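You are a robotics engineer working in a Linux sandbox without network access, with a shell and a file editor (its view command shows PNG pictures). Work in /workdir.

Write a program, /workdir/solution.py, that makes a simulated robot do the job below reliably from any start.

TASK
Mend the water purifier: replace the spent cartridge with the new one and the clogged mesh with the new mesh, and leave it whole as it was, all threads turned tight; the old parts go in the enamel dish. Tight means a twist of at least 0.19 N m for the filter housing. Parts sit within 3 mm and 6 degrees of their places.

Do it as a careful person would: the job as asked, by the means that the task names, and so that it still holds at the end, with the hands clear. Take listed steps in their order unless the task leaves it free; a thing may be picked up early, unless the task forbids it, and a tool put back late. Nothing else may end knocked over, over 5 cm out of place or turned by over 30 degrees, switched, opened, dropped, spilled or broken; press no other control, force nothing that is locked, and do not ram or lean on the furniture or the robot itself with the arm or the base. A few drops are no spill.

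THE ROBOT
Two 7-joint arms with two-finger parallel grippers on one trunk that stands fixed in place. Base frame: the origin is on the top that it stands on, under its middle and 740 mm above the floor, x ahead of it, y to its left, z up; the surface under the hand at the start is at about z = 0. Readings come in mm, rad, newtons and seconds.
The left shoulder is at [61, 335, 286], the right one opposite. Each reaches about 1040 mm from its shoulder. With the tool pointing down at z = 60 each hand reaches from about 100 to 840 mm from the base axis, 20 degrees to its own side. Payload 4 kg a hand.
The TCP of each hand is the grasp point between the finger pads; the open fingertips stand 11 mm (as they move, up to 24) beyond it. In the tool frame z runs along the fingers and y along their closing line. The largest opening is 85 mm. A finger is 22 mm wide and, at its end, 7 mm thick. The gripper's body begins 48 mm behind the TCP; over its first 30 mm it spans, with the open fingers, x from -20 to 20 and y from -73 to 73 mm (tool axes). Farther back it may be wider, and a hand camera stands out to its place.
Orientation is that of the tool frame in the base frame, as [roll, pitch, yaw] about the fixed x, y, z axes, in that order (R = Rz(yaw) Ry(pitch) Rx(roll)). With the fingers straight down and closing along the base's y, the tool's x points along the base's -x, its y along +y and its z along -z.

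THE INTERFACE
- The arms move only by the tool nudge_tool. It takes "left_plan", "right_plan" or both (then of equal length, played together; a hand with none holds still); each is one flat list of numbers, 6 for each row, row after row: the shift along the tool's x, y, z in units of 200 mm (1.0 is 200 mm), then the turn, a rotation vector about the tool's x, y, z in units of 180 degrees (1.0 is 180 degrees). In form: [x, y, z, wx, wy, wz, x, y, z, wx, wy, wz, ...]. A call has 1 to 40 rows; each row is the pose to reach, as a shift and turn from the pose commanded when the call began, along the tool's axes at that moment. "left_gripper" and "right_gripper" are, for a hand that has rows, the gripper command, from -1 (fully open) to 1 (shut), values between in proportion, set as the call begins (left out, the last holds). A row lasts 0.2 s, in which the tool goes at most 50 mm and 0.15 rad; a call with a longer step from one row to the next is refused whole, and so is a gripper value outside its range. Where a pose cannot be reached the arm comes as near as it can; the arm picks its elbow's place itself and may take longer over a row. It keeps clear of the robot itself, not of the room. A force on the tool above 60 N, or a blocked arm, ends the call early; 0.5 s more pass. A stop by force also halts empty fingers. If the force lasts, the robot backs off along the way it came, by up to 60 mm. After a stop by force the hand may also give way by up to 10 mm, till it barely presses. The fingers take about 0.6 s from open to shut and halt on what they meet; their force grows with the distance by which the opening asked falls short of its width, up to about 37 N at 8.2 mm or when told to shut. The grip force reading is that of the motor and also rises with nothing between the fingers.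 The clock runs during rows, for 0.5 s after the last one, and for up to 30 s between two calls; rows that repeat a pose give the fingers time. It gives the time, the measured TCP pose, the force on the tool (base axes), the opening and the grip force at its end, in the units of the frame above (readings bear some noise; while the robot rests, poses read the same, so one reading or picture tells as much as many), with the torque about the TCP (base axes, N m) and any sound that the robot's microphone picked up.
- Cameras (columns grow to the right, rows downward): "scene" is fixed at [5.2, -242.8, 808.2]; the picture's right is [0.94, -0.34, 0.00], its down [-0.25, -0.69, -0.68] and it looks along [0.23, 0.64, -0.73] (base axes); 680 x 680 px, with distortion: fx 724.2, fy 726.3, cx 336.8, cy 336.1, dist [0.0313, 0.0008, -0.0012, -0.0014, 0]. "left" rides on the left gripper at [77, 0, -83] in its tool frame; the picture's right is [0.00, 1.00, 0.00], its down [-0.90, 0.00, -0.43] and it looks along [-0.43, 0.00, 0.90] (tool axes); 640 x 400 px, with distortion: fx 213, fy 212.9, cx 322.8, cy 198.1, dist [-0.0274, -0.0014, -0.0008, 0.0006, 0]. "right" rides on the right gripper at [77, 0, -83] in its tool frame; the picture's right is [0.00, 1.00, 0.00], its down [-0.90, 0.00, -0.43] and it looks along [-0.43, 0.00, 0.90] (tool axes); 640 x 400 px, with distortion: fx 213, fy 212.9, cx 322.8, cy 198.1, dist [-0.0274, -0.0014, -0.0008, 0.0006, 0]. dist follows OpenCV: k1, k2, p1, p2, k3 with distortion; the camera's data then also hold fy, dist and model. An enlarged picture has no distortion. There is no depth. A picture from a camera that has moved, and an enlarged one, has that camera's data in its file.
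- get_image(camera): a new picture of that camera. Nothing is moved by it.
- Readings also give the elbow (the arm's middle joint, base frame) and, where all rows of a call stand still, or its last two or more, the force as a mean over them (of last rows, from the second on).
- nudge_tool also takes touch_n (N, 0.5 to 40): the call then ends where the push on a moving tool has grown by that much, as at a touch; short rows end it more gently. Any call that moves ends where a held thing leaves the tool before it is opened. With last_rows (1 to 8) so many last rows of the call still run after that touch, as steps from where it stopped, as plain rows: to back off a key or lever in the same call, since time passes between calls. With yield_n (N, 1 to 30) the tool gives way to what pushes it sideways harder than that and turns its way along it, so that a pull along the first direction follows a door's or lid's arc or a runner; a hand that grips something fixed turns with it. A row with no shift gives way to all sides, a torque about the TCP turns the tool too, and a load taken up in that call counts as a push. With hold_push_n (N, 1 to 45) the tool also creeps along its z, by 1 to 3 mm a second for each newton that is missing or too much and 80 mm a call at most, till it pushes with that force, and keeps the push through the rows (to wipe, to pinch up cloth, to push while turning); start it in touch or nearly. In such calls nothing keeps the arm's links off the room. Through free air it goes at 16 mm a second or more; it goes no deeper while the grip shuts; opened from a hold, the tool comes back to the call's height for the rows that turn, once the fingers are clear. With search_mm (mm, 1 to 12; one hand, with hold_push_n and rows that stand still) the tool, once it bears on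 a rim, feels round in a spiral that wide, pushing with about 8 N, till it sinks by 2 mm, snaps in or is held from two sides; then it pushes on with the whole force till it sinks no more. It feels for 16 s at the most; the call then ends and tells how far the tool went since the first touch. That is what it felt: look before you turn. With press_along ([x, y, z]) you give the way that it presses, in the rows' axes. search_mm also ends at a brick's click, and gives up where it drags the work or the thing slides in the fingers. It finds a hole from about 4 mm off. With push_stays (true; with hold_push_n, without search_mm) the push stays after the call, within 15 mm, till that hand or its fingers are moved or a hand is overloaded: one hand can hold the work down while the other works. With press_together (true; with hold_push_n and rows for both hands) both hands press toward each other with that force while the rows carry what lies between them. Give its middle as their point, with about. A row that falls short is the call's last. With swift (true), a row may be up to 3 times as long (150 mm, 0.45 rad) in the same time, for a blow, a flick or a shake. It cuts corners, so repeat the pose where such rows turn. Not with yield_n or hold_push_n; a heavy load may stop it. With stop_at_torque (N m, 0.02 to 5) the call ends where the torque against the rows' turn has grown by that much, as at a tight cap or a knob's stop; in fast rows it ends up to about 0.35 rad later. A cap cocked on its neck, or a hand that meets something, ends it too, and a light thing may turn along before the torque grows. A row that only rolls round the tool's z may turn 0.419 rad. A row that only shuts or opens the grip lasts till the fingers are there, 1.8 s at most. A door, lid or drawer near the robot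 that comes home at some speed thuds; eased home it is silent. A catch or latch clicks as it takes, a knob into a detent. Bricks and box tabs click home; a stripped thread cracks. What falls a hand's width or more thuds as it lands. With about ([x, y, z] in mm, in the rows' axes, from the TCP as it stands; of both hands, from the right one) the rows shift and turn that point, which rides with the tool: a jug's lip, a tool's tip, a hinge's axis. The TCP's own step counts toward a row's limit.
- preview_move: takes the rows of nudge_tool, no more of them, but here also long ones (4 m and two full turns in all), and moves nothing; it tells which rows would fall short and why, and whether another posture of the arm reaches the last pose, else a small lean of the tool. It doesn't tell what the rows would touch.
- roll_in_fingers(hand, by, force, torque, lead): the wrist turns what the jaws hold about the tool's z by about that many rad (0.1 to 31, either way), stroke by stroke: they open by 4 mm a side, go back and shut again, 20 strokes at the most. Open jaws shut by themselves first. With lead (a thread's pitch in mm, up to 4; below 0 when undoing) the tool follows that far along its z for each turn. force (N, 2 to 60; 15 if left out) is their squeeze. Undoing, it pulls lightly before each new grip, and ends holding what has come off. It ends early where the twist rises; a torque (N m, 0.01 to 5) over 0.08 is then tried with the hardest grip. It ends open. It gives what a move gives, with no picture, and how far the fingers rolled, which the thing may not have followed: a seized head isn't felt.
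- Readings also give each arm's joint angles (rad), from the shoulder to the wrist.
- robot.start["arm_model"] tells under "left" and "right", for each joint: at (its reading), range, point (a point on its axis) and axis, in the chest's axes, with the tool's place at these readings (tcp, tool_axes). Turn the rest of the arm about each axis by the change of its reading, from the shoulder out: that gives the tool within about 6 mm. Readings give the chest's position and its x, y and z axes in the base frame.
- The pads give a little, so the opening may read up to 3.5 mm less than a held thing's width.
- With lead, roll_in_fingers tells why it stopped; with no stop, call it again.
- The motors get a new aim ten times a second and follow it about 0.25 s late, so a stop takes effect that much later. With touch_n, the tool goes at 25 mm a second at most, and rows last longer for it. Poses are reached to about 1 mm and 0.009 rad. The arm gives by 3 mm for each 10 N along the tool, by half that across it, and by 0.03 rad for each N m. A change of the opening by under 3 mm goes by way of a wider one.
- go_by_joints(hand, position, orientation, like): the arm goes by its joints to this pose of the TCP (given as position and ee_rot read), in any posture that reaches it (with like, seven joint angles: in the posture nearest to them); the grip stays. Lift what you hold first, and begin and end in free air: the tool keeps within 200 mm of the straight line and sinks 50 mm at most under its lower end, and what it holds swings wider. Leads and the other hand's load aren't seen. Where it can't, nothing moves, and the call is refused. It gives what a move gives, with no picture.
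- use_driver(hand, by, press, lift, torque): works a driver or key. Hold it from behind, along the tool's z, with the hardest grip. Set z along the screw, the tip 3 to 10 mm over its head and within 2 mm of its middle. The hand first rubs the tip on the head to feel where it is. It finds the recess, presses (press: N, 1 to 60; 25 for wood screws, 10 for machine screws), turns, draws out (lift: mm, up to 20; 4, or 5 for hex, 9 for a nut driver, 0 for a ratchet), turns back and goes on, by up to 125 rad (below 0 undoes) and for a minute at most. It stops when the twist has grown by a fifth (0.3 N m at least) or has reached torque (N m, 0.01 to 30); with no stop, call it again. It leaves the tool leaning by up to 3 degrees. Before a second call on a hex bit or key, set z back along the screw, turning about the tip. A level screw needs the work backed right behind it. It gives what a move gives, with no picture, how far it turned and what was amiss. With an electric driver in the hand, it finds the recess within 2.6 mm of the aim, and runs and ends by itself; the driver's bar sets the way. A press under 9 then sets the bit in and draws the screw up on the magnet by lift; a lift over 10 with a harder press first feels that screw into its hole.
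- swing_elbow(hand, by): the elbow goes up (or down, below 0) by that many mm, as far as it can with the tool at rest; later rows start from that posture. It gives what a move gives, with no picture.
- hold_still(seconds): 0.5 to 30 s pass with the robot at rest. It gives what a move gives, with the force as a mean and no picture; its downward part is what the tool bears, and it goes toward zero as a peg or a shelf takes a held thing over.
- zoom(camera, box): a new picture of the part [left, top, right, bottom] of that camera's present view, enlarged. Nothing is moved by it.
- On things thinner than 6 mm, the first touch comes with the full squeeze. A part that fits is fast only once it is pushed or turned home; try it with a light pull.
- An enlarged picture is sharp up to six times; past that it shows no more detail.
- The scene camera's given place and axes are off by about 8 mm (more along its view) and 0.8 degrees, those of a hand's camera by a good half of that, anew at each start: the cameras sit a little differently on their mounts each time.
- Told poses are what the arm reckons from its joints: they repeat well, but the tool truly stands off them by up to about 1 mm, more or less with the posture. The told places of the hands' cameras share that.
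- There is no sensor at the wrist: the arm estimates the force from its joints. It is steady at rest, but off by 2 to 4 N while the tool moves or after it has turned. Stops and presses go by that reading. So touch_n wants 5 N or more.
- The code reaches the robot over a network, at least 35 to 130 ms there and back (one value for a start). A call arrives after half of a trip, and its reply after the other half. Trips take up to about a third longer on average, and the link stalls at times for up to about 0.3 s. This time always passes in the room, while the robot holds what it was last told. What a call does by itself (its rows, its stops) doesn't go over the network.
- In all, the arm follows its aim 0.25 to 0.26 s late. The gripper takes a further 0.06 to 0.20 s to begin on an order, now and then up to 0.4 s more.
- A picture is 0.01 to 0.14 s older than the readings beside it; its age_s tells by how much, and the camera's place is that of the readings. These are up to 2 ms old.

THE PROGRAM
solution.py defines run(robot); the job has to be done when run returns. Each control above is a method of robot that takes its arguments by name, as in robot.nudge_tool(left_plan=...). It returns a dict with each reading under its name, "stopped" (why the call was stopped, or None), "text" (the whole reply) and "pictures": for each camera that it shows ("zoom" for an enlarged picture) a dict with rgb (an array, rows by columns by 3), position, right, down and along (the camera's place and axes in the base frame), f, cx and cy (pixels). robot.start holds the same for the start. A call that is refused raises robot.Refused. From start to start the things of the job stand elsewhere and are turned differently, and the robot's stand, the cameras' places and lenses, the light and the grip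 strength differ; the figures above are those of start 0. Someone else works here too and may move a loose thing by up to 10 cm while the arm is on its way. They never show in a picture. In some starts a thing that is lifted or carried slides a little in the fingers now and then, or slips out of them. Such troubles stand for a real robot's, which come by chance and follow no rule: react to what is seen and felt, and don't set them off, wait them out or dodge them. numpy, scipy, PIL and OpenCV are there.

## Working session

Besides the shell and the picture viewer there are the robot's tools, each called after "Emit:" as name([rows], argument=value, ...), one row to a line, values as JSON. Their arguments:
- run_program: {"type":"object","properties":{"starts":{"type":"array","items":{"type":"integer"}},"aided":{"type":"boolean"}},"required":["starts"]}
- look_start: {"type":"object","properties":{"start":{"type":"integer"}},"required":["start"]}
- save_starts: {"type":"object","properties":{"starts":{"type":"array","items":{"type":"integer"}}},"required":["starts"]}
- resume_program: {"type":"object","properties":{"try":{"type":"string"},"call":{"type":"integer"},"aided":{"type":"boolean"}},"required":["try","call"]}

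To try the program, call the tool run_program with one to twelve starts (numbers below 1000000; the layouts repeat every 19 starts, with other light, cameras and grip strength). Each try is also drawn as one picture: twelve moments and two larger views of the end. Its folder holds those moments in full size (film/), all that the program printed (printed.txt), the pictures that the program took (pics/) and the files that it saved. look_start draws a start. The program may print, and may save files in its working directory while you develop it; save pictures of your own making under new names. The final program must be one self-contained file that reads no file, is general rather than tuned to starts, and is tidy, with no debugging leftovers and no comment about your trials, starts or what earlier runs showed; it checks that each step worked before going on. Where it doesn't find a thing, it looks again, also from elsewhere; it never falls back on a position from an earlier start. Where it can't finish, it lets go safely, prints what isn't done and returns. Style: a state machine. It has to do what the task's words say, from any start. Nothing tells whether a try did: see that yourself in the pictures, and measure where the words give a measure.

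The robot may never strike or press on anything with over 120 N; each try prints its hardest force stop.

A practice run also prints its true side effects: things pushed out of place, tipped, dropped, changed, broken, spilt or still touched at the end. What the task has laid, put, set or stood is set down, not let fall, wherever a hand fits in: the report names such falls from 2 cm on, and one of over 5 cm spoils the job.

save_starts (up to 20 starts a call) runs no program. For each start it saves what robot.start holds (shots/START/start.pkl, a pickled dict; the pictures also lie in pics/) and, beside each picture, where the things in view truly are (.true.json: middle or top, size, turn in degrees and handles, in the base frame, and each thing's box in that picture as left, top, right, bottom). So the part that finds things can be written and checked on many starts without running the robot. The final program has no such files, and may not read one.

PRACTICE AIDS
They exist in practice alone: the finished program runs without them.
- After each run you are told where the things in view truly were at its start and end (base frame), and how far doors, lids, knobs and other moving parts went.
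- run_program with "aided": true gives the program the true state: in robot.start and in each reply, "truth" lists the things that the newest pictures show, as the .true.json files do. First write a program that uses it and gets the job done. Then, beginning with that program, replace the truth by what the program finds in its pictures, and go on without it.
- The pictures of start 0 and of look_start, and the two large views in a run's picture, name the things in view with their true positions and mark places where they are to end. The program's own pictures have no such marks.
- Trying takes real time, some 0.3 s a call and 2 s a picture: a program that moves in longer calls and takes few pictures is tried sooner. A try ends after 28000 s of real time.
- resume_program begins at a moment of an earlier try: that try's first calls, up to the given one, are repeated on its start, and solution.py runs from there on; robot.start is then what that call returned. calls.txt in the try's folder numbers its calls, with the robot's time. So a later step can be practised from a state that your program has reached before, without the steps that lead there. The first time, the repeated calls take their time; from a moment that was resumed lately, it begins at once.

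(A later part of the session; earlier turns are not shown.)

```bash
cd /workdir/dev; cat src/b_vision.py
```

```text
# ---------------------------------------------------------------- seeing

def tint(rgb):
    """Redness, blueness and brightness, on log scales."""
    red, green, blue = np.moveaxis(np.log(np.asarray(rgb, np.float32) + 6), -1, 0)
    return np.stack([red - green, blue - green, (red + green + blue) / 3], -1)


class Camera:
    """What is learnt about a hand's camera: its mount's shift, turn and scale, and its colour cast."""

    def __init__(self):
        self.error = np.zeros(7)
        self.cast = np.zeros(3, np.float32)

    def balance(self, views):
        """Takes the colour cast from the table, which fills most of the views."""
        ground = grid(np.arange(50, 450, 6), np.arange(-300, 400, 6), 0)
        tints = np.vstack([tint(view.rgb[view.pixels(ground[view.shows(ground)])]) for view in views])
        mode = np.median(tints, 0)
        for _ in range(20):
            mode = np.median(tints[np.linalg.norm((tints - mode)[:, :2], axis=1) < 0.15], 0)
        self.cast = mode - tint(WOOD)


class View:
    """A picture freed of distortion, with the camera's pose and the fingers that stand in it."""

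    def __init__(self, picture, camera, fingers):
        self.camera, self.fingers = camera, fingers
        self.told_eye = np.array(picture["position"], float)
        told_axes = np.array([picture["right"], picture["down"], picture["along"]], float).T
        self.told_axes = Rotation.from_matrix(told_axes).as_matrix()
        self.focus = np.array([picture["f"], picture.get("fy", picture["f"])], float)
        self.centre = np.array([picture["cx"], picture["cy"]], float)
        self.rgb = np.ascontiguousarray(picture["rgb"], np.uint8)
        self.size = np.array(self.rgb.shape[1::-1])
        if picture.get("dist") is not None:
            lens = np.vstack([np.c_[np.diag(self.focus), self.centre], UP])
            self.rgb = cv2.undistort(self.rgb, lens, np.array(picture["dist"], float))
        self.slopes, self.likenesses = {}, {}

    @property
    def eye(self):
        return self.told_eye + self.told_axes @ self.camera.error[:3]

    def project(self, points):
        axes = self.told_axes @ cv2.Rodrigues(self.camera.error[3:6])[0]
        rays = ((points - self.eye).reshape(-1, 3) @ axes).reshape(points.shape)
        focus = self.focus * (1 + self.camera.error[6])
        return rays[..., :2] / np.maximum(rays[..., 2:], 1) * focus + self.centre

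    def within(self, spots):
        return (np.minimum(spots[..., 0], spots[..., 1]) > 3) \
            & (spots[..., 0] < self.size[0] - 4) & (spots[..., 1] < self.size[1] - 4)

    def pixels(self, points):
        spots = np.clip(self.project(points) + 0.5, 0, self.size - 1).astype(int)
        return spots[..., 1], spots[..., 0]

    def grain(self, point):
        """The size of a pixel at that point."""
        return max((point - self.eye) @ self.told_axes[:, 2], 30) / self.focus[0]

    @cached_property
    def clear(self):
        """The pixels that are neither on the border nor hidden by the fingers."""
        mask = np.zeros(self.rgb.shape[:2], np.uint8)
        mask[4:-4, 4:-4] = 1
        for hull in self.fingers:
            spots = np.clip(self.project(hull), -9999, 9999)
            cv2.fillConvexPoly(mask, cv2.convexHull(spots.astype(np.int32)), 0)
        return mask > 0

    def shows(self, points, screens=()):
        shown = self.clear[self.pixels(points)]
        for screen in screens:
            shown[shown] = ~screen.hides(points[shown], self.eye)
        return shown

    def likeness(self, colour):
        """For each pixel, from 0 to 1, how much it is of that colour."""
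        if colour not in self.likenesses:
            wanted = tint(colour)
            off = tint(cv2.GaussianBlur(self.rgb, (0, 0), 0.6)) - self.camera.cast - wanted
            hue = (wanted - tint(WHITE))[:2]
            depth = np.linalg.norm(hue)
            way = unit(hue) if depth > 0.1 else unit((tint(WOOD) - tint(WHITE))[:2])
            distance = (off[..., :2] @ way / (0.13 + 0.22 * depth)) ** 2 \
                + (off[..., :2] @ [way[1], -way[0]] / (0.07 + 0.16 * depth)) ** 2 + (off[..., 2] / 0.6) ** 2
            self.likenesses[colour] = (self.clear / (1 + distance ** 2 / 2)).astype(np.float32)
        return self.likenesses[colour]

    def slope(self, spots, normals, blur):
        """How sharply the colour changes across a line at the spots, less its change along it."""
        if blur not in self.slopes:
            smooth = np.log(cv2.GaussianBlur(self.rgb.astype(np.float32), (0, 0), blur) + 25)
            gain = np.hypot(blur, 1) / np.sqrt(2) / 8
            self.slopes[blur] = [cv2.Sobel(smooth, -1, 1 - i, i, scale=gain) for i in (0, 1)]
        spots, normals = spots.astype(np.float32), normals.astype(np.float32)
        right, down = [cv2.remap(part, spots, None, cv2.INTER_LINEAR) for part in self.slopes[blur]]
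        across = np.linalg.norm(right * normals[..., :1] + down * normals[..., 1:], axis=-1)
        lengthwise = np.linalg.norm(right * normals[..., 1:] - down * normals[..., :1], axis=-1)
        return np.maximum(across - lengthwise, 0)


class Outline:
    """The points of the things' edges that a view should show; lines that coincide count once."""

    def __init__(self, view, things, screens):
        points, ways = map(np.vstack, zip(*[thing.edges(view.eye) for thing in things]))
        for thing in reversed(things):
            bare = ~thing.hides(points, view.eye)
            points, ways = points[bare], ways[bare]
        shown = view.shows(points, screens)
        self.view, self.share = view, shown.sum() / max(len(shown), 1)
        cells = view.project(points[shown]) // max(1, 1 / view.grain(things[-1].middle))
        single = np.flatnonzero(shown)[np.sort(np.unique(cells @ [1, 1e4], return_index=True)[1])]
        self.points = points[single]
        self.spots = view.project(self.points)
        ways = unit(view.project(self.points + 0.1 * ways[single]) - self.spots)
        self.normals = ways[:, ::-1] * [1, -1]
        self.weights = np.zeros(len(self.points))

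    def snap(self, blur):
        """Moves each spot to the nearest strong edge of the picture and weighs it by that edge."""
        if len(self.points):
            steps = np.arange(-8, 9) / 2 * blur
            normals = self.normals[:, None]
            slopes = self.view.slope(self.spots[:, None] + steps[:, None] * normals, normals, blur)
            before, here, after = slopes[:, :-2], slopes[:, 1:-1], slopes[:, 2:]
            peaks = here * (here >= before) * (here > after) * np.exp(-(steps[1:-1] / blur) ** 2 / 8)
            best = np.arange(len(peaks)), peaks.argmax(1)
            bend = np.maximum(2 * here - before - after, 1e-9)
            shift = steps[1:-1] + np.clip((after - before) / bend, -1, 1) * blur / 4
            self.spots = self.spots + shift[best][:, None] * self.normals
            self.weights = (peaks[best] > 0) * here[best] ** 2 / (here[best] ** 2 + 0.02 ** 2)
        return self

    def misses(self, points):
        return ((self.view.project(points) - self.spots) * self.normals).sum(1)


def solve(misses, weights, start, scales):
    """Robust least squares for values that are each expected at 0, give or take 1."""
    values, unity = start.copy(), np.eye(len(start))
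    for scale in scales:
        miss = misses(values)
        rates = np.array([(misses(values + 1e-3 * way) - miss) / 1e-3 for way in unity])
        weighted = rates * 0.1 * weights / (scale ** 2 + miss ** 2)
        values -= np.linalg.solve(weighted @ rates.T + unity, weighted @ miss + values)
    return values


class Body:
    """Things that move as one, by a shift and a turn (six values) in a frame about a pivot."""

    def __init__(self, things, pivot=None, frame=None):
        self.things, self.homes = things, [(thing.place, thing.axes) for thing in things]
        self.pivot = things[0].place if pivot is None else pivot
        self.frame = np.eye(3) if frame is None else frame

    def motion(self, values):
        turn = Rotation.from_rotvec(values[..., 3:] @ self.frame.T).as_matrix()
        return turn, self.pivot - turn @ self.pivot + values[..., :3] @ self.frame.T

    def put(self, values):
        turn, shift = self.motion(values)
        for thing, (place, axes) in zip(self.things, self.homes):
            thing.place, thing.axes = turn @ place + shift, turn @ axes

    def carry(self, points, old, new):
        """Where points of the body go when it changes from the old values to the new."""
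        (old_turn, old_shift), (turn, shift) = self.motion(old), self.motion(new)
        return (points - old_shift) @ old_turn @ np.swapaxes(turn, -1, -2) + shift[..., None, :]


def agreement(things, views, screens):
    """The share of the things' edges that the views confirm, and how much speaks for them in all."""
    outlines = [Outline(view, things, screens).snap(1) for view in views]
    hits = np.concatenate([o.weights / (1 + (o.misses(o.points) / 1.3) ** 4) for o in outlines])
    return hits.sum() / (len(hits) + 15), (hits - 0.3).sum()


def guesses(body, outlines, span):
    """The few best of a grid of poses within the span, and the blur that suits its spacing."""
    rates = np.array([np.concatenate([o.misses(body.carry(o.points, np.zeros(6), way / 10)) for o in outlines])
                      for way in np.diag(span)]) * 10
    ways, gains, _ = np.linalg.svd(rates / np.sqrt(rates.shape[1]), full_matrices=False)
    extents = np.minimum(abs(ways).sum(0), 1.4)
    for blur in (1, 2, 3, 4, 6, 9):
        counts = (extents * gains / (1.3 * blur)).round().astype(int)
        if np.prod(2.0 * counts + 1) * len(outlines) < 20000:
            break
    cells = grid(*[np.arange(-count, count + 1) for count in counts])
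    poses = cells * extents / np.maximum(counts, 1) @ ways.T
    cells, poses = cells[abs(poses).max(1) < 1.3], poses[abs(poses).max(1) < 1.3] * span
    scores = np.zeros(len(poses))
    for outline in outlines:
        some = slice(None, None, 1 + len(outline.points) // 130)
        for batch in np.array_split(np.arange(len(poses)), 1 + len(poses) // 4000):
            spots = outline.view.project(body.carry(outline.points[some], np.zeros(6), poses[batch]))
            slopes = outline.view.slope(spots, outline.normals[some], blur)
            scores[batch] += (slopes / (slopes + 0.03)).sum(1)
    best = []
    least = 0.75 * scores.max()
    while len(best) < 1 + 5 // len(outlines) and scores.max() > least:
        best.append(poses[scores.argmax()])
        scores[abs(cells - cells[scores.argmax()]).max(1) < 1.5] = 0
    return best, blur


def fit(body, views, screens, span):
    """Moves the body onto the edges in the views, by about the span at most; gives the agreement."""
    span, things = np.array(span, float), body.things
    screens = [screen for screen in screens if screen not in things]
    outlines = [o for o in (Outline(view, things, screens) for view in views) if len(o.points) > 12]
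    if not outlines:
        return 0.0
    views = [outline.view for outline in outlines]
    starts, coarse = guesses(body, outlines, span)
    results = []
    for start, first in [(np.zeros(6), 1), (np.zeros(6), 4)] + [(start, coarse) for start in starts]:
        values = start / np.maximum(span, 1e-9)
        for blur in (first, *[finer for finer in (4, 2, 1) if finer < first], 1):
            now = values * span
            body.put(now)
            outlines = [Outline(view, things, screens).snap(blur) for view in views]
            values = solve(
                lambda new: np.concatenate([o.misses(body.carry(o.points, now, new * span)) for o in outlines]),
                np.concatenate([o.weights for o in outlines]), values, (1.5 * blur, 0.7 * blur))
        body.put(values * span)
        if abs(values).max() < 3:
            quality, evidence = agreement(things, views, screens)
            results.append((evidence - 4 * values @ values, quality, values * span))
    _, quality, values = max(results, key=lambda result: result[0], default=(0, 0, np.zeros(6)))
    body.put(values)
    return quality


def calibrate(camera, things, views, screens):
    """Finds the camera's error from views of the same things; gives the agreement reached."""
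    screens = [screen for screen in screens if screen not in things]
    body, outlines = Body(things), []
    for view in views:
        fit(body, [view], screens, (14, 14, 10, 0, 0, 0.02))
        outlines.append(Outline(view, things, screens).snap(1))
        points = things[0].local(outlines[-1].points)
        body.put(np.zeros(6))
        outlines[-1].points = things[0].world(points)
    spread = np.array([10, 10, 0.7, 0.003, 0.003, 0.05, 5, 5, 5, 0.01, 0.01, 0.01, 0.002])
    values, now = np.zeros(13), np.zeros(6)

    def misses(new):
        pose, camera.error = np.split(new * spread, [6])
        return np.concatenate([o.misses(body.carry(o.points, now, pose)) for o in outlines])

    for scales in ((20, 8, 4, 2, 2), (2, 1.5), (1.5, 1.5)):
        values = solve(misses, np.concatenate([o.weights for o in outlines]), values, scales)
        now, camera.error = np.split(values * spread, [6])
        body.put(now)
        outlines = [Outline(view, things, screens).snap(1) for view in views]
    return agreement(things, views, screens)[0]


def paint_scores(paint, views, places, axes):
    """The places at which the views best show that paint, and how well they do."""
    scores = np.ones(len(places))
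    for colour, spots, normals in paint:
        shown, seen = np.full(len(places), 0.3), np.full(len(places), 1.5)
        for view in views:
            facing = unit(view.eye - places - axes @ spots.mean(0)) @ axes @ normals.T > 0.2
            pixels = view.pixels(places[:, None] + spots @ axes.T)
            shown += (view.likeness(colour)[pixels] * facing).sum(1)
            seen += (view.clear[pixels] * facing).sum(1)
        scores = scores * (shown / seen) ** (1 / len(paint))
        best = np.argsort(-scores)[:max(200, len(places) // 8)]
        places, scores = places[best], scores[best]
    return places, scores


def paint_of(things):
    """The paint of things that move as one, in the frame of the first, less what they cover."""
    first, paint = things[0], []
    for thing in reversed(things):
        for colour, spots, normals in thing.paint:
            spots, normals = thing.world(spots), normals @ thing.axes.T
            bare = np.ones(len(spots), bool)
            for other in things:
                bare &= other.gap(spots + normals) > 0
            if bare.any():
                paint.append((colour, first.local(spots[bare]), normals[bare] @ first.axes))
    return paint


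def search(things, views, screens, options):
    """Puts the things where the views best show them, among the options (places, axes).

    Gives how well the edges and the colours agree there.
    """
    first, paint = things[0], paint_of(things)
    members = [(thing, first.local(thing.place), first.axes.T @ thing.axes) for thing in things]
    size = np.linalg.norm(first.high - first.low)

    def put(place, axes):
        for thing, offset, turn in members:
            thing.place, thing.axes = place + axes @ offset, axes @ turn

    ranked = []
    for places, axes in options:
        places, scores = paint_scores(paint, views, places, axes)
        ranked += [(score, place, axes) for place, score in zip(places[:200], scores)]
    ranked.sort(key=lambda entry: -entry[0])
    tried, results = [], []
    for score, place, axes in ranked:
        if len(tried) == 6 or score < 0.6 * ranked[0][0]:
            break
        ends = place + np.array([first.low, first.high]) @ axes.T
        if all(np.linalg.norm(ends - other, axis=1).max() > size / 6 for other in tried):
            tried.append(ends)
            put(place, axes)
            turn = 0 if isinstance(first, Part) and abs(axes[2, 2]) > 0.99 else 0.14
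            edges = fit(Body(things, first.middle), views, screens, (8 + size / 50,) * 2 + (1, 0, 0, turn))
            colours = paint_scores(paint, views, first.place[None], first.axes)[1][0]
            results.append((edges, colours, first.place, first.axes))
    edges, colours, place, axes = max(results, key=lambda result: result[0] * result[1])
    put(place, axes)
    return edges, colours
```

```bash
cd /workdir/dev; cat src/c_arm.py
```

```text
# ---------------------------------------------------------------- moving

UPPER_ARM, FOREARM, HAND = 421, 314, 310
WIDEST = 85
ROLL_STEP = 0.19


class Setback(Exception):
    """A step did not work out; the job takes stock and tries again."""


def tool_axes(poses):
    return turned(poses[..., 3], poses[..., 4]) * [1, -1, -1]


def shifted(poses, shift):
    poses = np.array(poses, float)
    poses[..., :3] += shift
    return poses


def raised(poses, height):
    """The poses, lifted to that height if they are lower."""
    poses = np.array(poses, float)
    poses[..., 2] = np.maximum(poses[..., 2], height)
    return poses


def line(start, goal, step=35, turn=0.12):
    change = np.r_[goal[:3] - start[:3], wrap(goal[3] - start[3]), goal[4] - start[4]]
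    count = int(max(np.linalg.norm(change[:3]) / step, np.linalg.norm(change[3:]) / turn)) + 1
    return start + np.linspace(0, 1, count + 1)[1:, None] * change


class Arm:
    """One arm with its gripper and camera. aim and aim_axes follow the commanded pose."""

    def __init__(self, robot, hand):
        self.robot, self.hand, self.reading = robot, hand, robot.start
        column = robot.start["arm_model"][hand]["point"][0]
        self.shoulder = np.array([column[0], column[1], 0]) + robot.start["chest position"]
        self.side = np.sign(self.shoulder[1])
        self.camera = Camera()
        self.sync()
        picture = robot.start["pictures"][hand]
        mount = {key: self.aim_axes.T @ picture[key] for key in ("right", "down", "along")}
        mount["position"] = self.aim_axes.T @ (picture["position"] - self.aim)
        self.finder = View({**picture, **mount}, self.camera, [])

    def read(self, name):
        return np.array(self.reading[f"{self.hand}_{name}"], float)

    @property
    def place(self):
        return self.read("position")

    @property
    def axes(self):
        return Rotation.from_euler("xyz", self.read("ee_rot")).as_matrix()

    @property
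    def opening(self):
        return float(self.read("grip_width"))

    @property
    def pose(self):
        axes = self.aim_axes
        return np.r_[self.aim, np.arctan2(axes[0, 1], -axes[1, 1]), np.arctan2(-axes[2, 0], -axes[2, 2])]

    def sync(self):
        """Reckons on from the measured pose, so that the next move makes up for what is off."""
        self.aim, self.aim_axes = self.place, self.axes

    def wrist(self, poses):
        return poses[..., :3] - HAND * tool_axes(poses)[..., 2] - self.shoulder

    def posture(self, poses):
        """The joint angles that reach the poses with the elbow up."""
        wrist = self.wrist(poses)
        span = np.clip(np.linalg.norm(wrist, axis=-1), UPPER_ARM - FOREARM + 1, UPPER_ARM + FOREARM - 1)
        elbow = np.arccos((span ** 2 - UPPER_ARM ** 2 - FOREARM ** 2) / (2 * UPPER_ARM * FOREARM))
        shoulder = np.arccos(unit(wrist)[..., 2]) - np.arcsin(FOREARM * np.sin(elbow) / span)
        rest = np.swapaxes(turned(bearing(wrist), shoulder + elbow), -1, -2) @ tool_axes(poses)
        return np.stack([
            -self.side * bearing(wrist), shoulder, 0 * elbow, elbow, self.side * bearing(rest[..., 2]),
            np.arccos(np.clip(rest[..., 2, 2], -1, 1)), -self.side * bearing(rest[..., 2, :])], -1)

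    def ease(self, poses):
        """How far the joints stay from their limits: below 0 is out of reach, 1 is comfortable."""
        joints = self.posture(poses)
        low, high = [-2.7, -2, -1, 0.35, -1.9, 0.2, -2.65], [2.7, 2, 1, 2.49, 1.9, 1.95, 2.65]
        room = np.minimum(joints - low, high - joints) / [0.3, 0.3, 1, 0.35, 0.5, 0.25, 0.5]
        room[..., 3] = np.minimum((joints[..., 3] - low[3]) / 0.35, (high[3] - joints[..., 3]) / 0.1)
        return np.minimum(room.min(-1), 1)

    def swing(self, start, goal):
        """The poses of a move that takes the wrist round the shoulder."""
        def polar(pose):
            wrist = self.wrist(pose)
            return [bearing(wrist), np.hypot(*wrist[:2]), pose[2], wrap(pose[3] - bearing(wrist)), pose[4]]

        angle, radius, height, turn, lean = np.linspace(polar(start), polar(goal), 600).T
        places = self.shoulder + radius[:, None] * toward(angle) \
            - HAND * np.sin(lean)[:, None] * toward(angle + turn)
        poses = np.c_[places[:, :2], height, angle + turn, lean]
        steps = np.diff(poses, axis=0)
        rows = np.maximum(np.linalg.norm(steps[:, :3], axis=1) / 40, np.linalg.norm(steps[:, 3:], axis=1) / 0.13)
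        rows = np.r_[0, np.cumsum(rows + 1e-9)]
        marks = np.linspace(0, rows[-1], int(rows[-1]) + 2)[1:]
        return np.stack([np.interp(marks, rows, column) for column in poses.T], -1)

    def plan(self, poses):
        shifts = (poses[:, :3] - self.aim) @ self.aim_axes / 200
        turns = Rotation.from_matrix(self.aim_axes.T @ tool_axes(poses)).as_rotvec() / np.pi
        for before, turn in zip(turns, turns[1:]):
            if np.linalg.norm(turn - before) > 1:
                turn -= 2 * unit(turn)
        return {f"{self.hand}_plan": np.c_[shifts, turns].ravel().tolist()}

    def can_follow(self, poses):
        some = np.unique(np.linspace(0, len(poses) - 1, 40).round().astype(int))
        try:
            reply = self.robot.preview_move(**self.plan(poses[some]))
        except self.robot.Refused:
            return False
        return not any("fall short" in key for key in reply)

    def play(self, poses, rest=2, **options):
        """Moves through the poses in one call; tells whether it got to the end without a stop."""
        poses = np.vstack([poses] + [poses[-1]] * rest)
        self.reading = self.robot.nudge_tool(**self.plan(poses), **options)
        self.aim, self.aim_axes = poses[-1, :3], tool_axes(poses[-1])
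        if any("out of reach" in key for key in self.reading):
            self.sync()
            raise Setback("the arm fell short")
        if self.reading["stopped"]:
            self.sync()
        return not self.reading["stopped"]

    def travel(self, poses):
        """Moves through free air, and brings the elbow back up whenever it drifts aside."""
        for stretch in np.array_split(poses, 1 + len(poses) // 22):
            if not self.play(stretch, rest=1):
                raise Setback(self.reading["stopped"])
            if abs(self.read("joint angles")[2]) > 0.45:
                self.take_posture(stretch[-1])

    def take_posture(self, pose):
        angles = Rotation.from_matrix(tool_axes(pose)).as_euler("xyz")
        try:
            self.reading = self.robot.go_by_joints(
                hand=self.hand, position=pose[:3].tolist(), orientation=angles.tolist(),
                like=self.posture(pose).tolist())
        except self.robot.Refused:
            return False
        self.sync()
        if self.reading["stopped"]:
            raise Setback(self.reading["stopped"])
        return True

    def go(self, pose, step=25):
        """Moves straight to a pose nearby."""
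        self.sync()
        poses = line(self.pose, pose, step)
        for stretch in np.array_split(poses, 1 + len(poses) // 38):
            if not self.play(stretch):
                raise Setback(self.reading["stopped"])

    def line_up(self, pose, point=(0, 0, 0)):
        """Goes to the pose until that point of the tool frame is truly over its place."""
        for _ in range(3):
            self.go(pose)
            if apart(self.place + self.axes @ point, pose[:3] + tool_axes(pose) @ point) < 0.35:
                break

    def feel(self, pose, step, depth):
        """Feels its way down to the pose; tells whether it got below the height depth."""
        for _ in range(8):
            self.sync()
            height = self.place[2]
            if self.play(line(self.pose, pose, step)[:38], touch_n=7) and self.place[2] > self.aim[2] + 1.5:
                self.relax()
            if self.place[2] < depth or self.place[2] > height - 1:
                break
        return self.place[2] < depth

    def wait(self, seconds):
        self.reading = self.robot.hold_still(seconds=seconds)
        self.sync()

    def relax(self):
        """Stops pushing."""
        self.play(np.r_[self.place, self.pose[3:]][None], rest=0)

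    def jaws(self, opening):
        command = float(np.clip(1 - 2 * opening / WIDEST, -1, 1))
        self.play(self.pose[None], rest=0, **{f"{self.hand}_gripper": command})

    def roll(self, angle, rise=0.0, step=ROLL_STEP, **options):
        """Turns the upright tool, anticlockwise from above; tells whether it got to the end."""
        shares = np.linspace(0, 1, int(abs(angle) / step) + 2)[1:, None]
        return self.play(self.pose + shares * [0, 0, rise, angle, 0], **options)

    def look(self, things=(), margin=12):
        """Takes a picture: of the whole view or, enlarged, of the things."""
        if things:
            points = np.vstack([thing.world(lump.corners) for thing in things for lump in thing.lumps])
            points, size = (points - self.place) @ self.axes, self.finder.size
            spots = np.clip(self.finder.project(points), 0, size)
            reach = np.ptp(spots, axis=0) / 2 + margin / self.finder.grain(points[points[:, 2].argmin()])
            reach = size * np.clip((reach / size).max(), 0.09, 0.49)
            middle = np.clip((spots.min(0) + spots.max(0)) / 2, reach, size - reach)
            box = np.r_[middle - reach, middle + reach].round().astype(int).tolist()
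            picture = self.robot.zoom(camera=self.hand, box=box)["pictures"]["zoom"]
        else:
            picture = self.robot.get_image(camera=self.hand)["pictures"][self.hand]
        return View(picture, self.camera, self.place + hand_hulls(self.opening) @ self.axes.T)
```

```bash
cd /workdir/dev; cat src/d_room.py
```

```text
# ---------------------------------------------------------------- the table and what is on it

SHUT_HEIGHT = 30
ENOUGH_EDGES = 0.33
ENOUGH_COLOUR = 0.15
TABLE_AREA = np.array([[-120, -620], [700, 620]])


class Table:
    """Where the things are, as far as the camera has told."""

    def __init__(self, stand):
        self.stand, self.wall, self.leaflet = stand, make_wall(), make_leaflet()
        self.foot, self.neck = make_foot(), make_neck()
        self.dish = make_tray("enamel dish", WHITE, 180, 30)
        self.tray = make_tray("blue tray", TRAY_BLUE, 170, 12)
        self.housing, self.retainer = make_housing(), make_retainer()
        self.cartridge = make_cartridge("new cartridge", CAP_BLUE, PLEATS)
        self.mesh = make_mesh("new mesh", GREEN, WIRE)
        self.worn = [make_cartridge("spent cartridge", FADED_BLUE, SILT), make_mesh("clogged mesh", OLIVE, SILT)]
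        self.wanted = [self.cartridge, self.mesh, self.retainer, self.housing]
        self.mounted, self.held, self.overviews = [], None, []
        for part in (*self.worn, self.retainer):
            self.mount(part, part.seat)
        self.mount(self.housing, SHUT_HEIGHT)
        self.unknown = {group[0] for group in self.groups()}
        self.missing, self.given_up = set(self.unknown), set()

    def mount(self, part, height):
        part.place, part.axes = self.foot.world(height * UP), self.foot.axes
        if part not in self.mounted:
            self.mounted.append(part)

    def unmount(self, part):
        if part in self.mounted:
            self.mounted.remove(part)

    @property
    def purifier(self):
        return [self.foot, self.neck, *self.mounted]

    @property
    def loose(self):
        return [part for part in self.wanted + self.worn if part not in self.mounted and part is not self.held]

    def groups(self):
        return [self.purifier] + [[thing] for thing in (self.leaflet, self.dish, self.tray, *self.loose)]

    def screens(self):
        things = [thing for group in self.groups() if group[0] not in self.missing for thing in group]
        return [self.stand, *things, *([self.held] if self.held else [])]

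    def obstacles(self, skip=()):
        things = [thing for group in self.groups() if group[0] not in self.unknown for thing in group]
        if self.leaflet in things:
            self.wall.place, self.wall.axes = self.leaflet.place, self.leaflet.axes
            things.append(self.wall)
        return [thing for thing in (self.stand, *things) if thing not in skip]

    def gap(self, points, skip=()):
        return np.min([thing.gap(points) for thing in self.obstacles(skip)], 0)

    def floor(self, places):
        """The places, set on whatever bears a part there."""
        places = places * [1, 1, 0]
        for thing, height, margin in ((self.tray, 4, -3), (self.dish, 4, -3), (self.foot, 30, -8)):
            if thing not in self.missing:
                places[..., 2] = np.where(thing.covers(places, margin), height, places[..., 2])
        return places

    def in_dish(self, part):
        return part in self.loose and self.dish.covers(part.middle, -20) and part.middle[2] < 60

    def bare(self, places):
        """Whether the overviews show an empty surface at each place and round it."""
        points = self.floor(places[:, None] + np.vstack([loop(radius, 0, count=8) for radius in (15, 45)]))
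        shown = [view.likeness(colour)[view.pixels(points)] for view in self.overviews for colour in (WOOD, TRAY_BLUE)]
        return (np.max(shown, 0) > 0.6).all(1)

    def options(self, thing, reach, fallen):
        """The poses, as (places, axes), in which to look for a thing within reach of its last place."""
        low, high = TABLE_AREA
        if thing not in self.unknown:
            low, high = np.maximum(low, thing.middle[:2] - reach), np.minimum(high, thing.middle[:2] + reach)
        step = 4 if isinstance(thing, Part) else 14 if thing is self.leaflet else 9
        places = grid(np.arange(low[0], high[0], step), np.arange(low[1], high[1], step), 0)
        yaws = np.arange(24) * FULL_TURN / 24
        if not isinstance(thing, Part):
            for other in (self.foot, self.leaflet, self.dish, self.tray):
                if other is not thing and other not in self.missing:
                    places = places[~other.covers(places, 25)]
            return [(places, turned(yaw)) for yaw in (yaws[:12] if thing in (self.dish, self.tray) else yaws)]
        attitudes = [turned(0.0)]
        if fallen:
            attitudes += [turned(0.0, np.pi)] + [turned(yaw, np.pi / 2) for yaw in yaws]
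        places, options = self.floor(places), []
        for axes in attitudes:
            lowest = min((lump.corners @ axes[2]).min() for lump in thing.lumps)
            options.append((places - axes[:, 2] * [1, 1, 0] * thing.height / 2 - lowest * UP, axes))
        return options

    def find(self, group, views, reach=2000, fallen=False):
        """Looks for things that move as one, and tells whether the views show them."""
        first, before = group[0], Body(group)
        edges, colours = search(group, views, self.screens(), self.options(first, reach, fallen))
        if edges > ENOUGH_EDGES and colours > ENOUGH_COLOUR:
            self.missing.discard(first)
            self.unknown.discard(first)
        else:
            before.put(np.zeros(6))
            self.missing.add(first)
        return first not in self.missing

    def refresh(self, view):
        """Follows up the things that a wide view shows well, in case they have been moved."""
        for group in self.groups():
            first, body = group[0], Body(group, group[0].middle)
            screens = [thing for thing in self.screens() if thing not in group]
            if first in self.missing or view.grain(first.middle) > 2 or Outline(view, group, screens).share < 0.5:
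                continue
            if fit(body, [view], screens, (3, 3, 0, 0, 0, 0.03)) < ENOUGH_EDGES:
                body.put(np.zeros(6))
                self.find(group, [view], 140)

    def measure_purifier(self, view):
        body = Body(self.purifier)
        if fit(body, [view], self.screens(), (6, 6, 0, 0, 0, 0.01)) < ENOUGH_EDGES:
            body.put(np.zeros(6))
            self.missing.add(self.foot)
            raise Setback("the purifier is not where it was")

    def measure(self, part, view):
        """Measures a part that stands upright or, if that fits clearly worse, one that leans or lies."""
        before, upright = Body([part]), (0, None)
        if part.axes[2, 2] > 0.98:
            part.place, part.axes = part.middle - UP * part.height / 2, np.eye(3)
            upright = fit(Body([part]), [view], self.screens(), (7, 7, 4, 0, 0, 0)), Body([part])
        quality = upright[0]
        if quality < 0.6:
            before.put(np.zeros(6))
            quality = fit(Body([part], part.middle, part.axes), [view], self.screens(), (7, 7, 7, 0.15, 0.15, 0))
            if quality < upright[0] + 0.1 and upright[1]:
                upright[1].put(np.zeros(6))
                quality = upright[0]
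        if quality < ENOUGH_EDGES:
            before.put(np.zeros(6))
            self.unmount(part)
            self.missing.add(part)
            raise Setback(f"the {part.name} is not where it was")


# ---------------------------------------------------------------- planning

CARRY_HEIGHT = 158
LEANS = (0, 0.25, -0.25, 0.5, -0.5, 0.75, -0.75, 1.0, -1.0)
HEADINGS = np.arange(32) * FULL_TURN / 32
PLAY = 17


class Hold:
    """How a part sits in the fingers: its origin and axes in the tool frame."""

    def __init__(self, part, place, axes):
        self.part, self.offset, self.axes = part, axes.T @ (part.place - place), axes.T @ part.axes

    @property
    def lean(self):
        """The lean of the tool at which the part is upright."""
        return np.arctan2(-self.axes[0, 2], -self.axes[2, 2])

    def follow(self, place, axes):
        self.part.place, self.part.axes = place + axes @ self.offset, axes @ self.axes

    def poses(self, spots, headings):
        """The poses of the tool that stand the part on the spots."""
        poses = np.c_[spots, headings, np.full(len(spots), self.lean)]
        return shifted(poses, -tool_axes(poses) @ self.offset)

    def balls(self):
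        heights = np.linspace(0, self.part.height, 7)
        skin = np.vstack([loop(self.part.radius, height, count=12) for height in heights])
        return np.c_[skin @ self.axes.T + self.offset, np.zeros(len(skin))]


class Planner:
    """Chooses poses and ways that are within reach and clear of the things."""

    def __init__(self, arm, table):
        self.arm, self.table = arm, table

    def clearance(self, poses, balls, skip=()):
        points = poses[:, None, :3] + balls[:, :3] @ np.swapaxes(tool_axes(poses), 1, 2)
        return (np.minimum(self.table.gap(points, skip), 3 * points[..., 2] - 2 * balls[:, 3]) - balls[:, 3]).min(1)

    def cost(self, poses, balls, skip=()):
        """What speaks against each pose: infinite if it is out of reach or too near to something."""
        ease, cost = self.arm.ease(poses), np.full(len(poses), np.inf)
        good = ease > 0
        if good.any():
            room = np.minimum(self.clearance(poses[good], balls, skip), 35)
            turn = self.arm.posture(poses[good])[:, 6]
            cost[good] = np.where(room > 3, (1 - ease[good]) ** 2 + 2 * (1 - room / 35) ** 2 + 0.02 * turn ** 2, np.inf)
        return cost

    def route(self, goal, hold=None, then=()):
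        """A clear way to the goal from which the arm can go on to further poses, or None."""
        arm = self.arm
        arm.sync()
        balls = hand_balls(arm.opening)
        if hold:
            balls = np.vstack([balls, hold.balls()])
        start = arm.pose
        needed = min(15, self.clearance(np.array([start, goal]), balls).min() - 2)
        for height in [0, *np.arange(max(start[2], goal[2]), 400, 40)]:
            up, over = raised(start, height), raised(goal, height)
            legs = [arm.swing(up, over)]
            if up[2] > start[2]:
                legs = [line(start, up), up] + legs
            if over[2] > goal[2]:
                legs = legs + [over, line(over, goal)]
            way = np.vstack(legs)
            if arm.ease(way).min() > min(0, arm.ease(start)) - 0.1 and self.clearance(way, balls).min() > needed \
                    and arm.can_follow(np.vstack([way, *then])):
                return way
        return None

    def grips(self, part, lean, headings=None):
        """The poses that take the part so that it is upright when the tool has that lean."""
        axis = part.axes[:, 2]
        if headings is None:
            headings = np.r_[HEADINGS, bearing(axis), bearing(axis) + np.pi]
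            headings = headings[abs(toward(headings + np.pi / 2) @ axis) < 0.02]
        leans = wrap(lean + np.arctan2(toward(headings) @ axis, axis[2]))
        poses = np.c_[np.tile(part.world(part.grip * UP), (len(leans), 1)), headings, leans]

        def overreach(height, angle):
            return fingertip(part.width) + (11 * abs(np.sin(angle)) - height) / np.maximum(np.cos(angle), 0.1)

        above_floor = poses[:, 2] - self.table.floor(poses[:, :3])[:, 2] - 4
        back = np.maximum(overreach(above_floor, leans), max(overreach(part.grip - part.ledge, lean), 0))
        return shifted(poses, -back[:, None] * tool_axes(poses)[..., 2])

    @staticmethod
    def over(poses, part):
        return raised(poses, max(CARRY_HEIGHT + 22, part.top + 50))

    @staticmethod
    def outlooks(poses, spots):
        """For poses that set a part on the spots: those above, and those aside that show the spots."""
        above = shifted(poses, (CARRY_HEIGHT - spots[:, 2:]) * UP)
        return above, shifted(above, -np.clip(55 - 130 * poses[:, 4:], 0, 80) * toward(poses[:, 3]))

    def spots(self, part, parking):
        """The places where the part may be set down, and what speaks against each."""
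        table = self.table
        if parking:
            spots = table.floor(table.foot.place + grid(np.arange(-360, 361, 18), np.arange(-360, 361, 18), 0))
            spots = spots[table.bare(spots) & ~table.dish.covers(spots) & (spots[:, 0] > 60)]
            cost = apart(spots, table.foot.place) / 300 + np.maximum(1 - table.gap(spots + 90 * UP, [part]) / 110, 0) * 3
            poses = np.c_[spots + (part.grip + 10) * UP, bearing(spots - self.arm.shoulder), np.zeros(len(spots))]
            for stage in (poses, *self.outlooks(poses, spots)):
                cost += np.where(self.arm.ease(stage) > 0, (1 - self.arm.ease(stage)) / 2, 9)
            for other in table.loose:
                cost += (other is not part) * np.maximum(1 - apart(spots, other.middle) / 170, 0) * 3
        elif part in table.worn:
            local = grid((-52, -40, -25, 0, 25, 40, 52), (-36, -18, 0, 18, 36), 0)
            spots = table.floor(table.dish.world(local))
            cost = apart(abs(local), np.array([40, 0])) / 30 - apart(spots, self.arm.shoulder) / 400
        else:
            return table.foot.world(part.seat * UP)[None], np.zeros(1)
        room = np.min([table.gap(spots + height * UP, [part]) for height in (6, 25, 70)], 0) - part.radius
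        cost = cost + np.maximum(1 - room / 30, 0)
        best = [i for i in np.argsort(cost) if room[i] > 10][:14]
        return spots[best], cost[best]

    def deliveries(self, hold, spots, spot_costs):
        """The ways to set the part down, best first, as (cost, spot, pose)."""
        if not len(spots):
            return []
        which, headings = grid(np.arange(len(spots)), HEADINGS).T
        spots, cost = spots[which.astype(int)], spot_costs[which.astype(int)]
        poses, balls = hold.poses(spots, headings), hand_balls(hold.part.width + PLAY)
        skip = [hold.part] + (self.table.mounted if apart(spots[0], self.table.foot.place) < 5 else [])
        costs = [self.cost(stage, balls, skip) for stage in (poses, *self.outlooks(poses, spots))]
        cost = cost + np.max(costs, 0)
        return [(cost[i], spots[i], poses[i]) for i in np.argsort(cost) if np.isfinite(cost[i])]

    def pick(self, part, parking):
        """The best grip on the part that also serves to set it down, and the way to above it."""
        spots, balls = self.spots(part, parking), hand_balls(part.width + PLAY)
        skip = [part] + (self.table.mounted if apart(part.middle, self.table.foot.place) < 15 else [])
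        choices = []
        for lean in LEANS:
            poses = self.grips(part, lean)
            cost = np.maximum(self.cost(poses, balls, skip), self.cost(self.over(poses, part), balls, skip))
            cost += 1.5 * lean ** 2 + (part in self.table.wanted) * max(-lean, 0)
            if np.isfinite(cost).any():
                hold = Hold(part, poses[cost.argmin(), :3], tool_axes(poses[cost.argmin()]))
                for onward, _, _ in self.deliveries(hold, *spots)[:1]:
                    choices += [(c + onward, lean, pose) for c, pose in zip(cost, poses) if np.isfinite(c)]
        for _, lean, pose in sorted(choices, key=lambda choice: choice[0])[:30]:
            way = self.route(self.over(pose, part), then=[pose])
            if way is not None:
                return lean, pose[3], way
        raise Setback(f"no grip on the {part.name} is within reach")

    def deliver(self, hold, parking):
        """The best spot and heading for the held part, and the way to a pose that shows the spot."""
        for _, spot, pose in self.deliveries(hold, *self.spots(hold.part, parking))[:40]:
            above, aside = self.outlooks(pose[None], spot[None])
            way = self.route(aside[0], hold, then=[above, pose])
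            if way is not None:
                return spot, pose[3], way
        raise Setback(f"no place for the {hold.part.name} is within reach")

    def strokes(self, direction):
        """The widest stroke that the upright hand can make on the housing, and the way to its start."""
        housing, balls = self.table.housing, hand_balls(WIDEST)
        turns = np.arange(-16, 17) * 0.15
        poses = self.grips(housing, 0, bearing(housing.place - self.arm.shoulder) + turns)
        poses[:, 4] = 0
        free = (self.clearance(poses, balls, self.table.mounted) > 12) & (self.arm.ease(poses) > 0)
        for count in (26, 22, 18, 14, 10, 7):
            starts = [i for i in range(len(turns) - count) if free[i:i + count + 1].all()]
            for i in sorted(starts, key=lambda i: abs(turns[i] + turns[i + count]))[::3]:
                stroke = poses[i:i + count + 1][::direction]
                way = self.route(self.over(stroke[0], housing), then=stroke)
                if way is not None:
                    return stroke[0, 3], count * 0.15, way
        raise Setback("the hand has no room to turn the housing")
```

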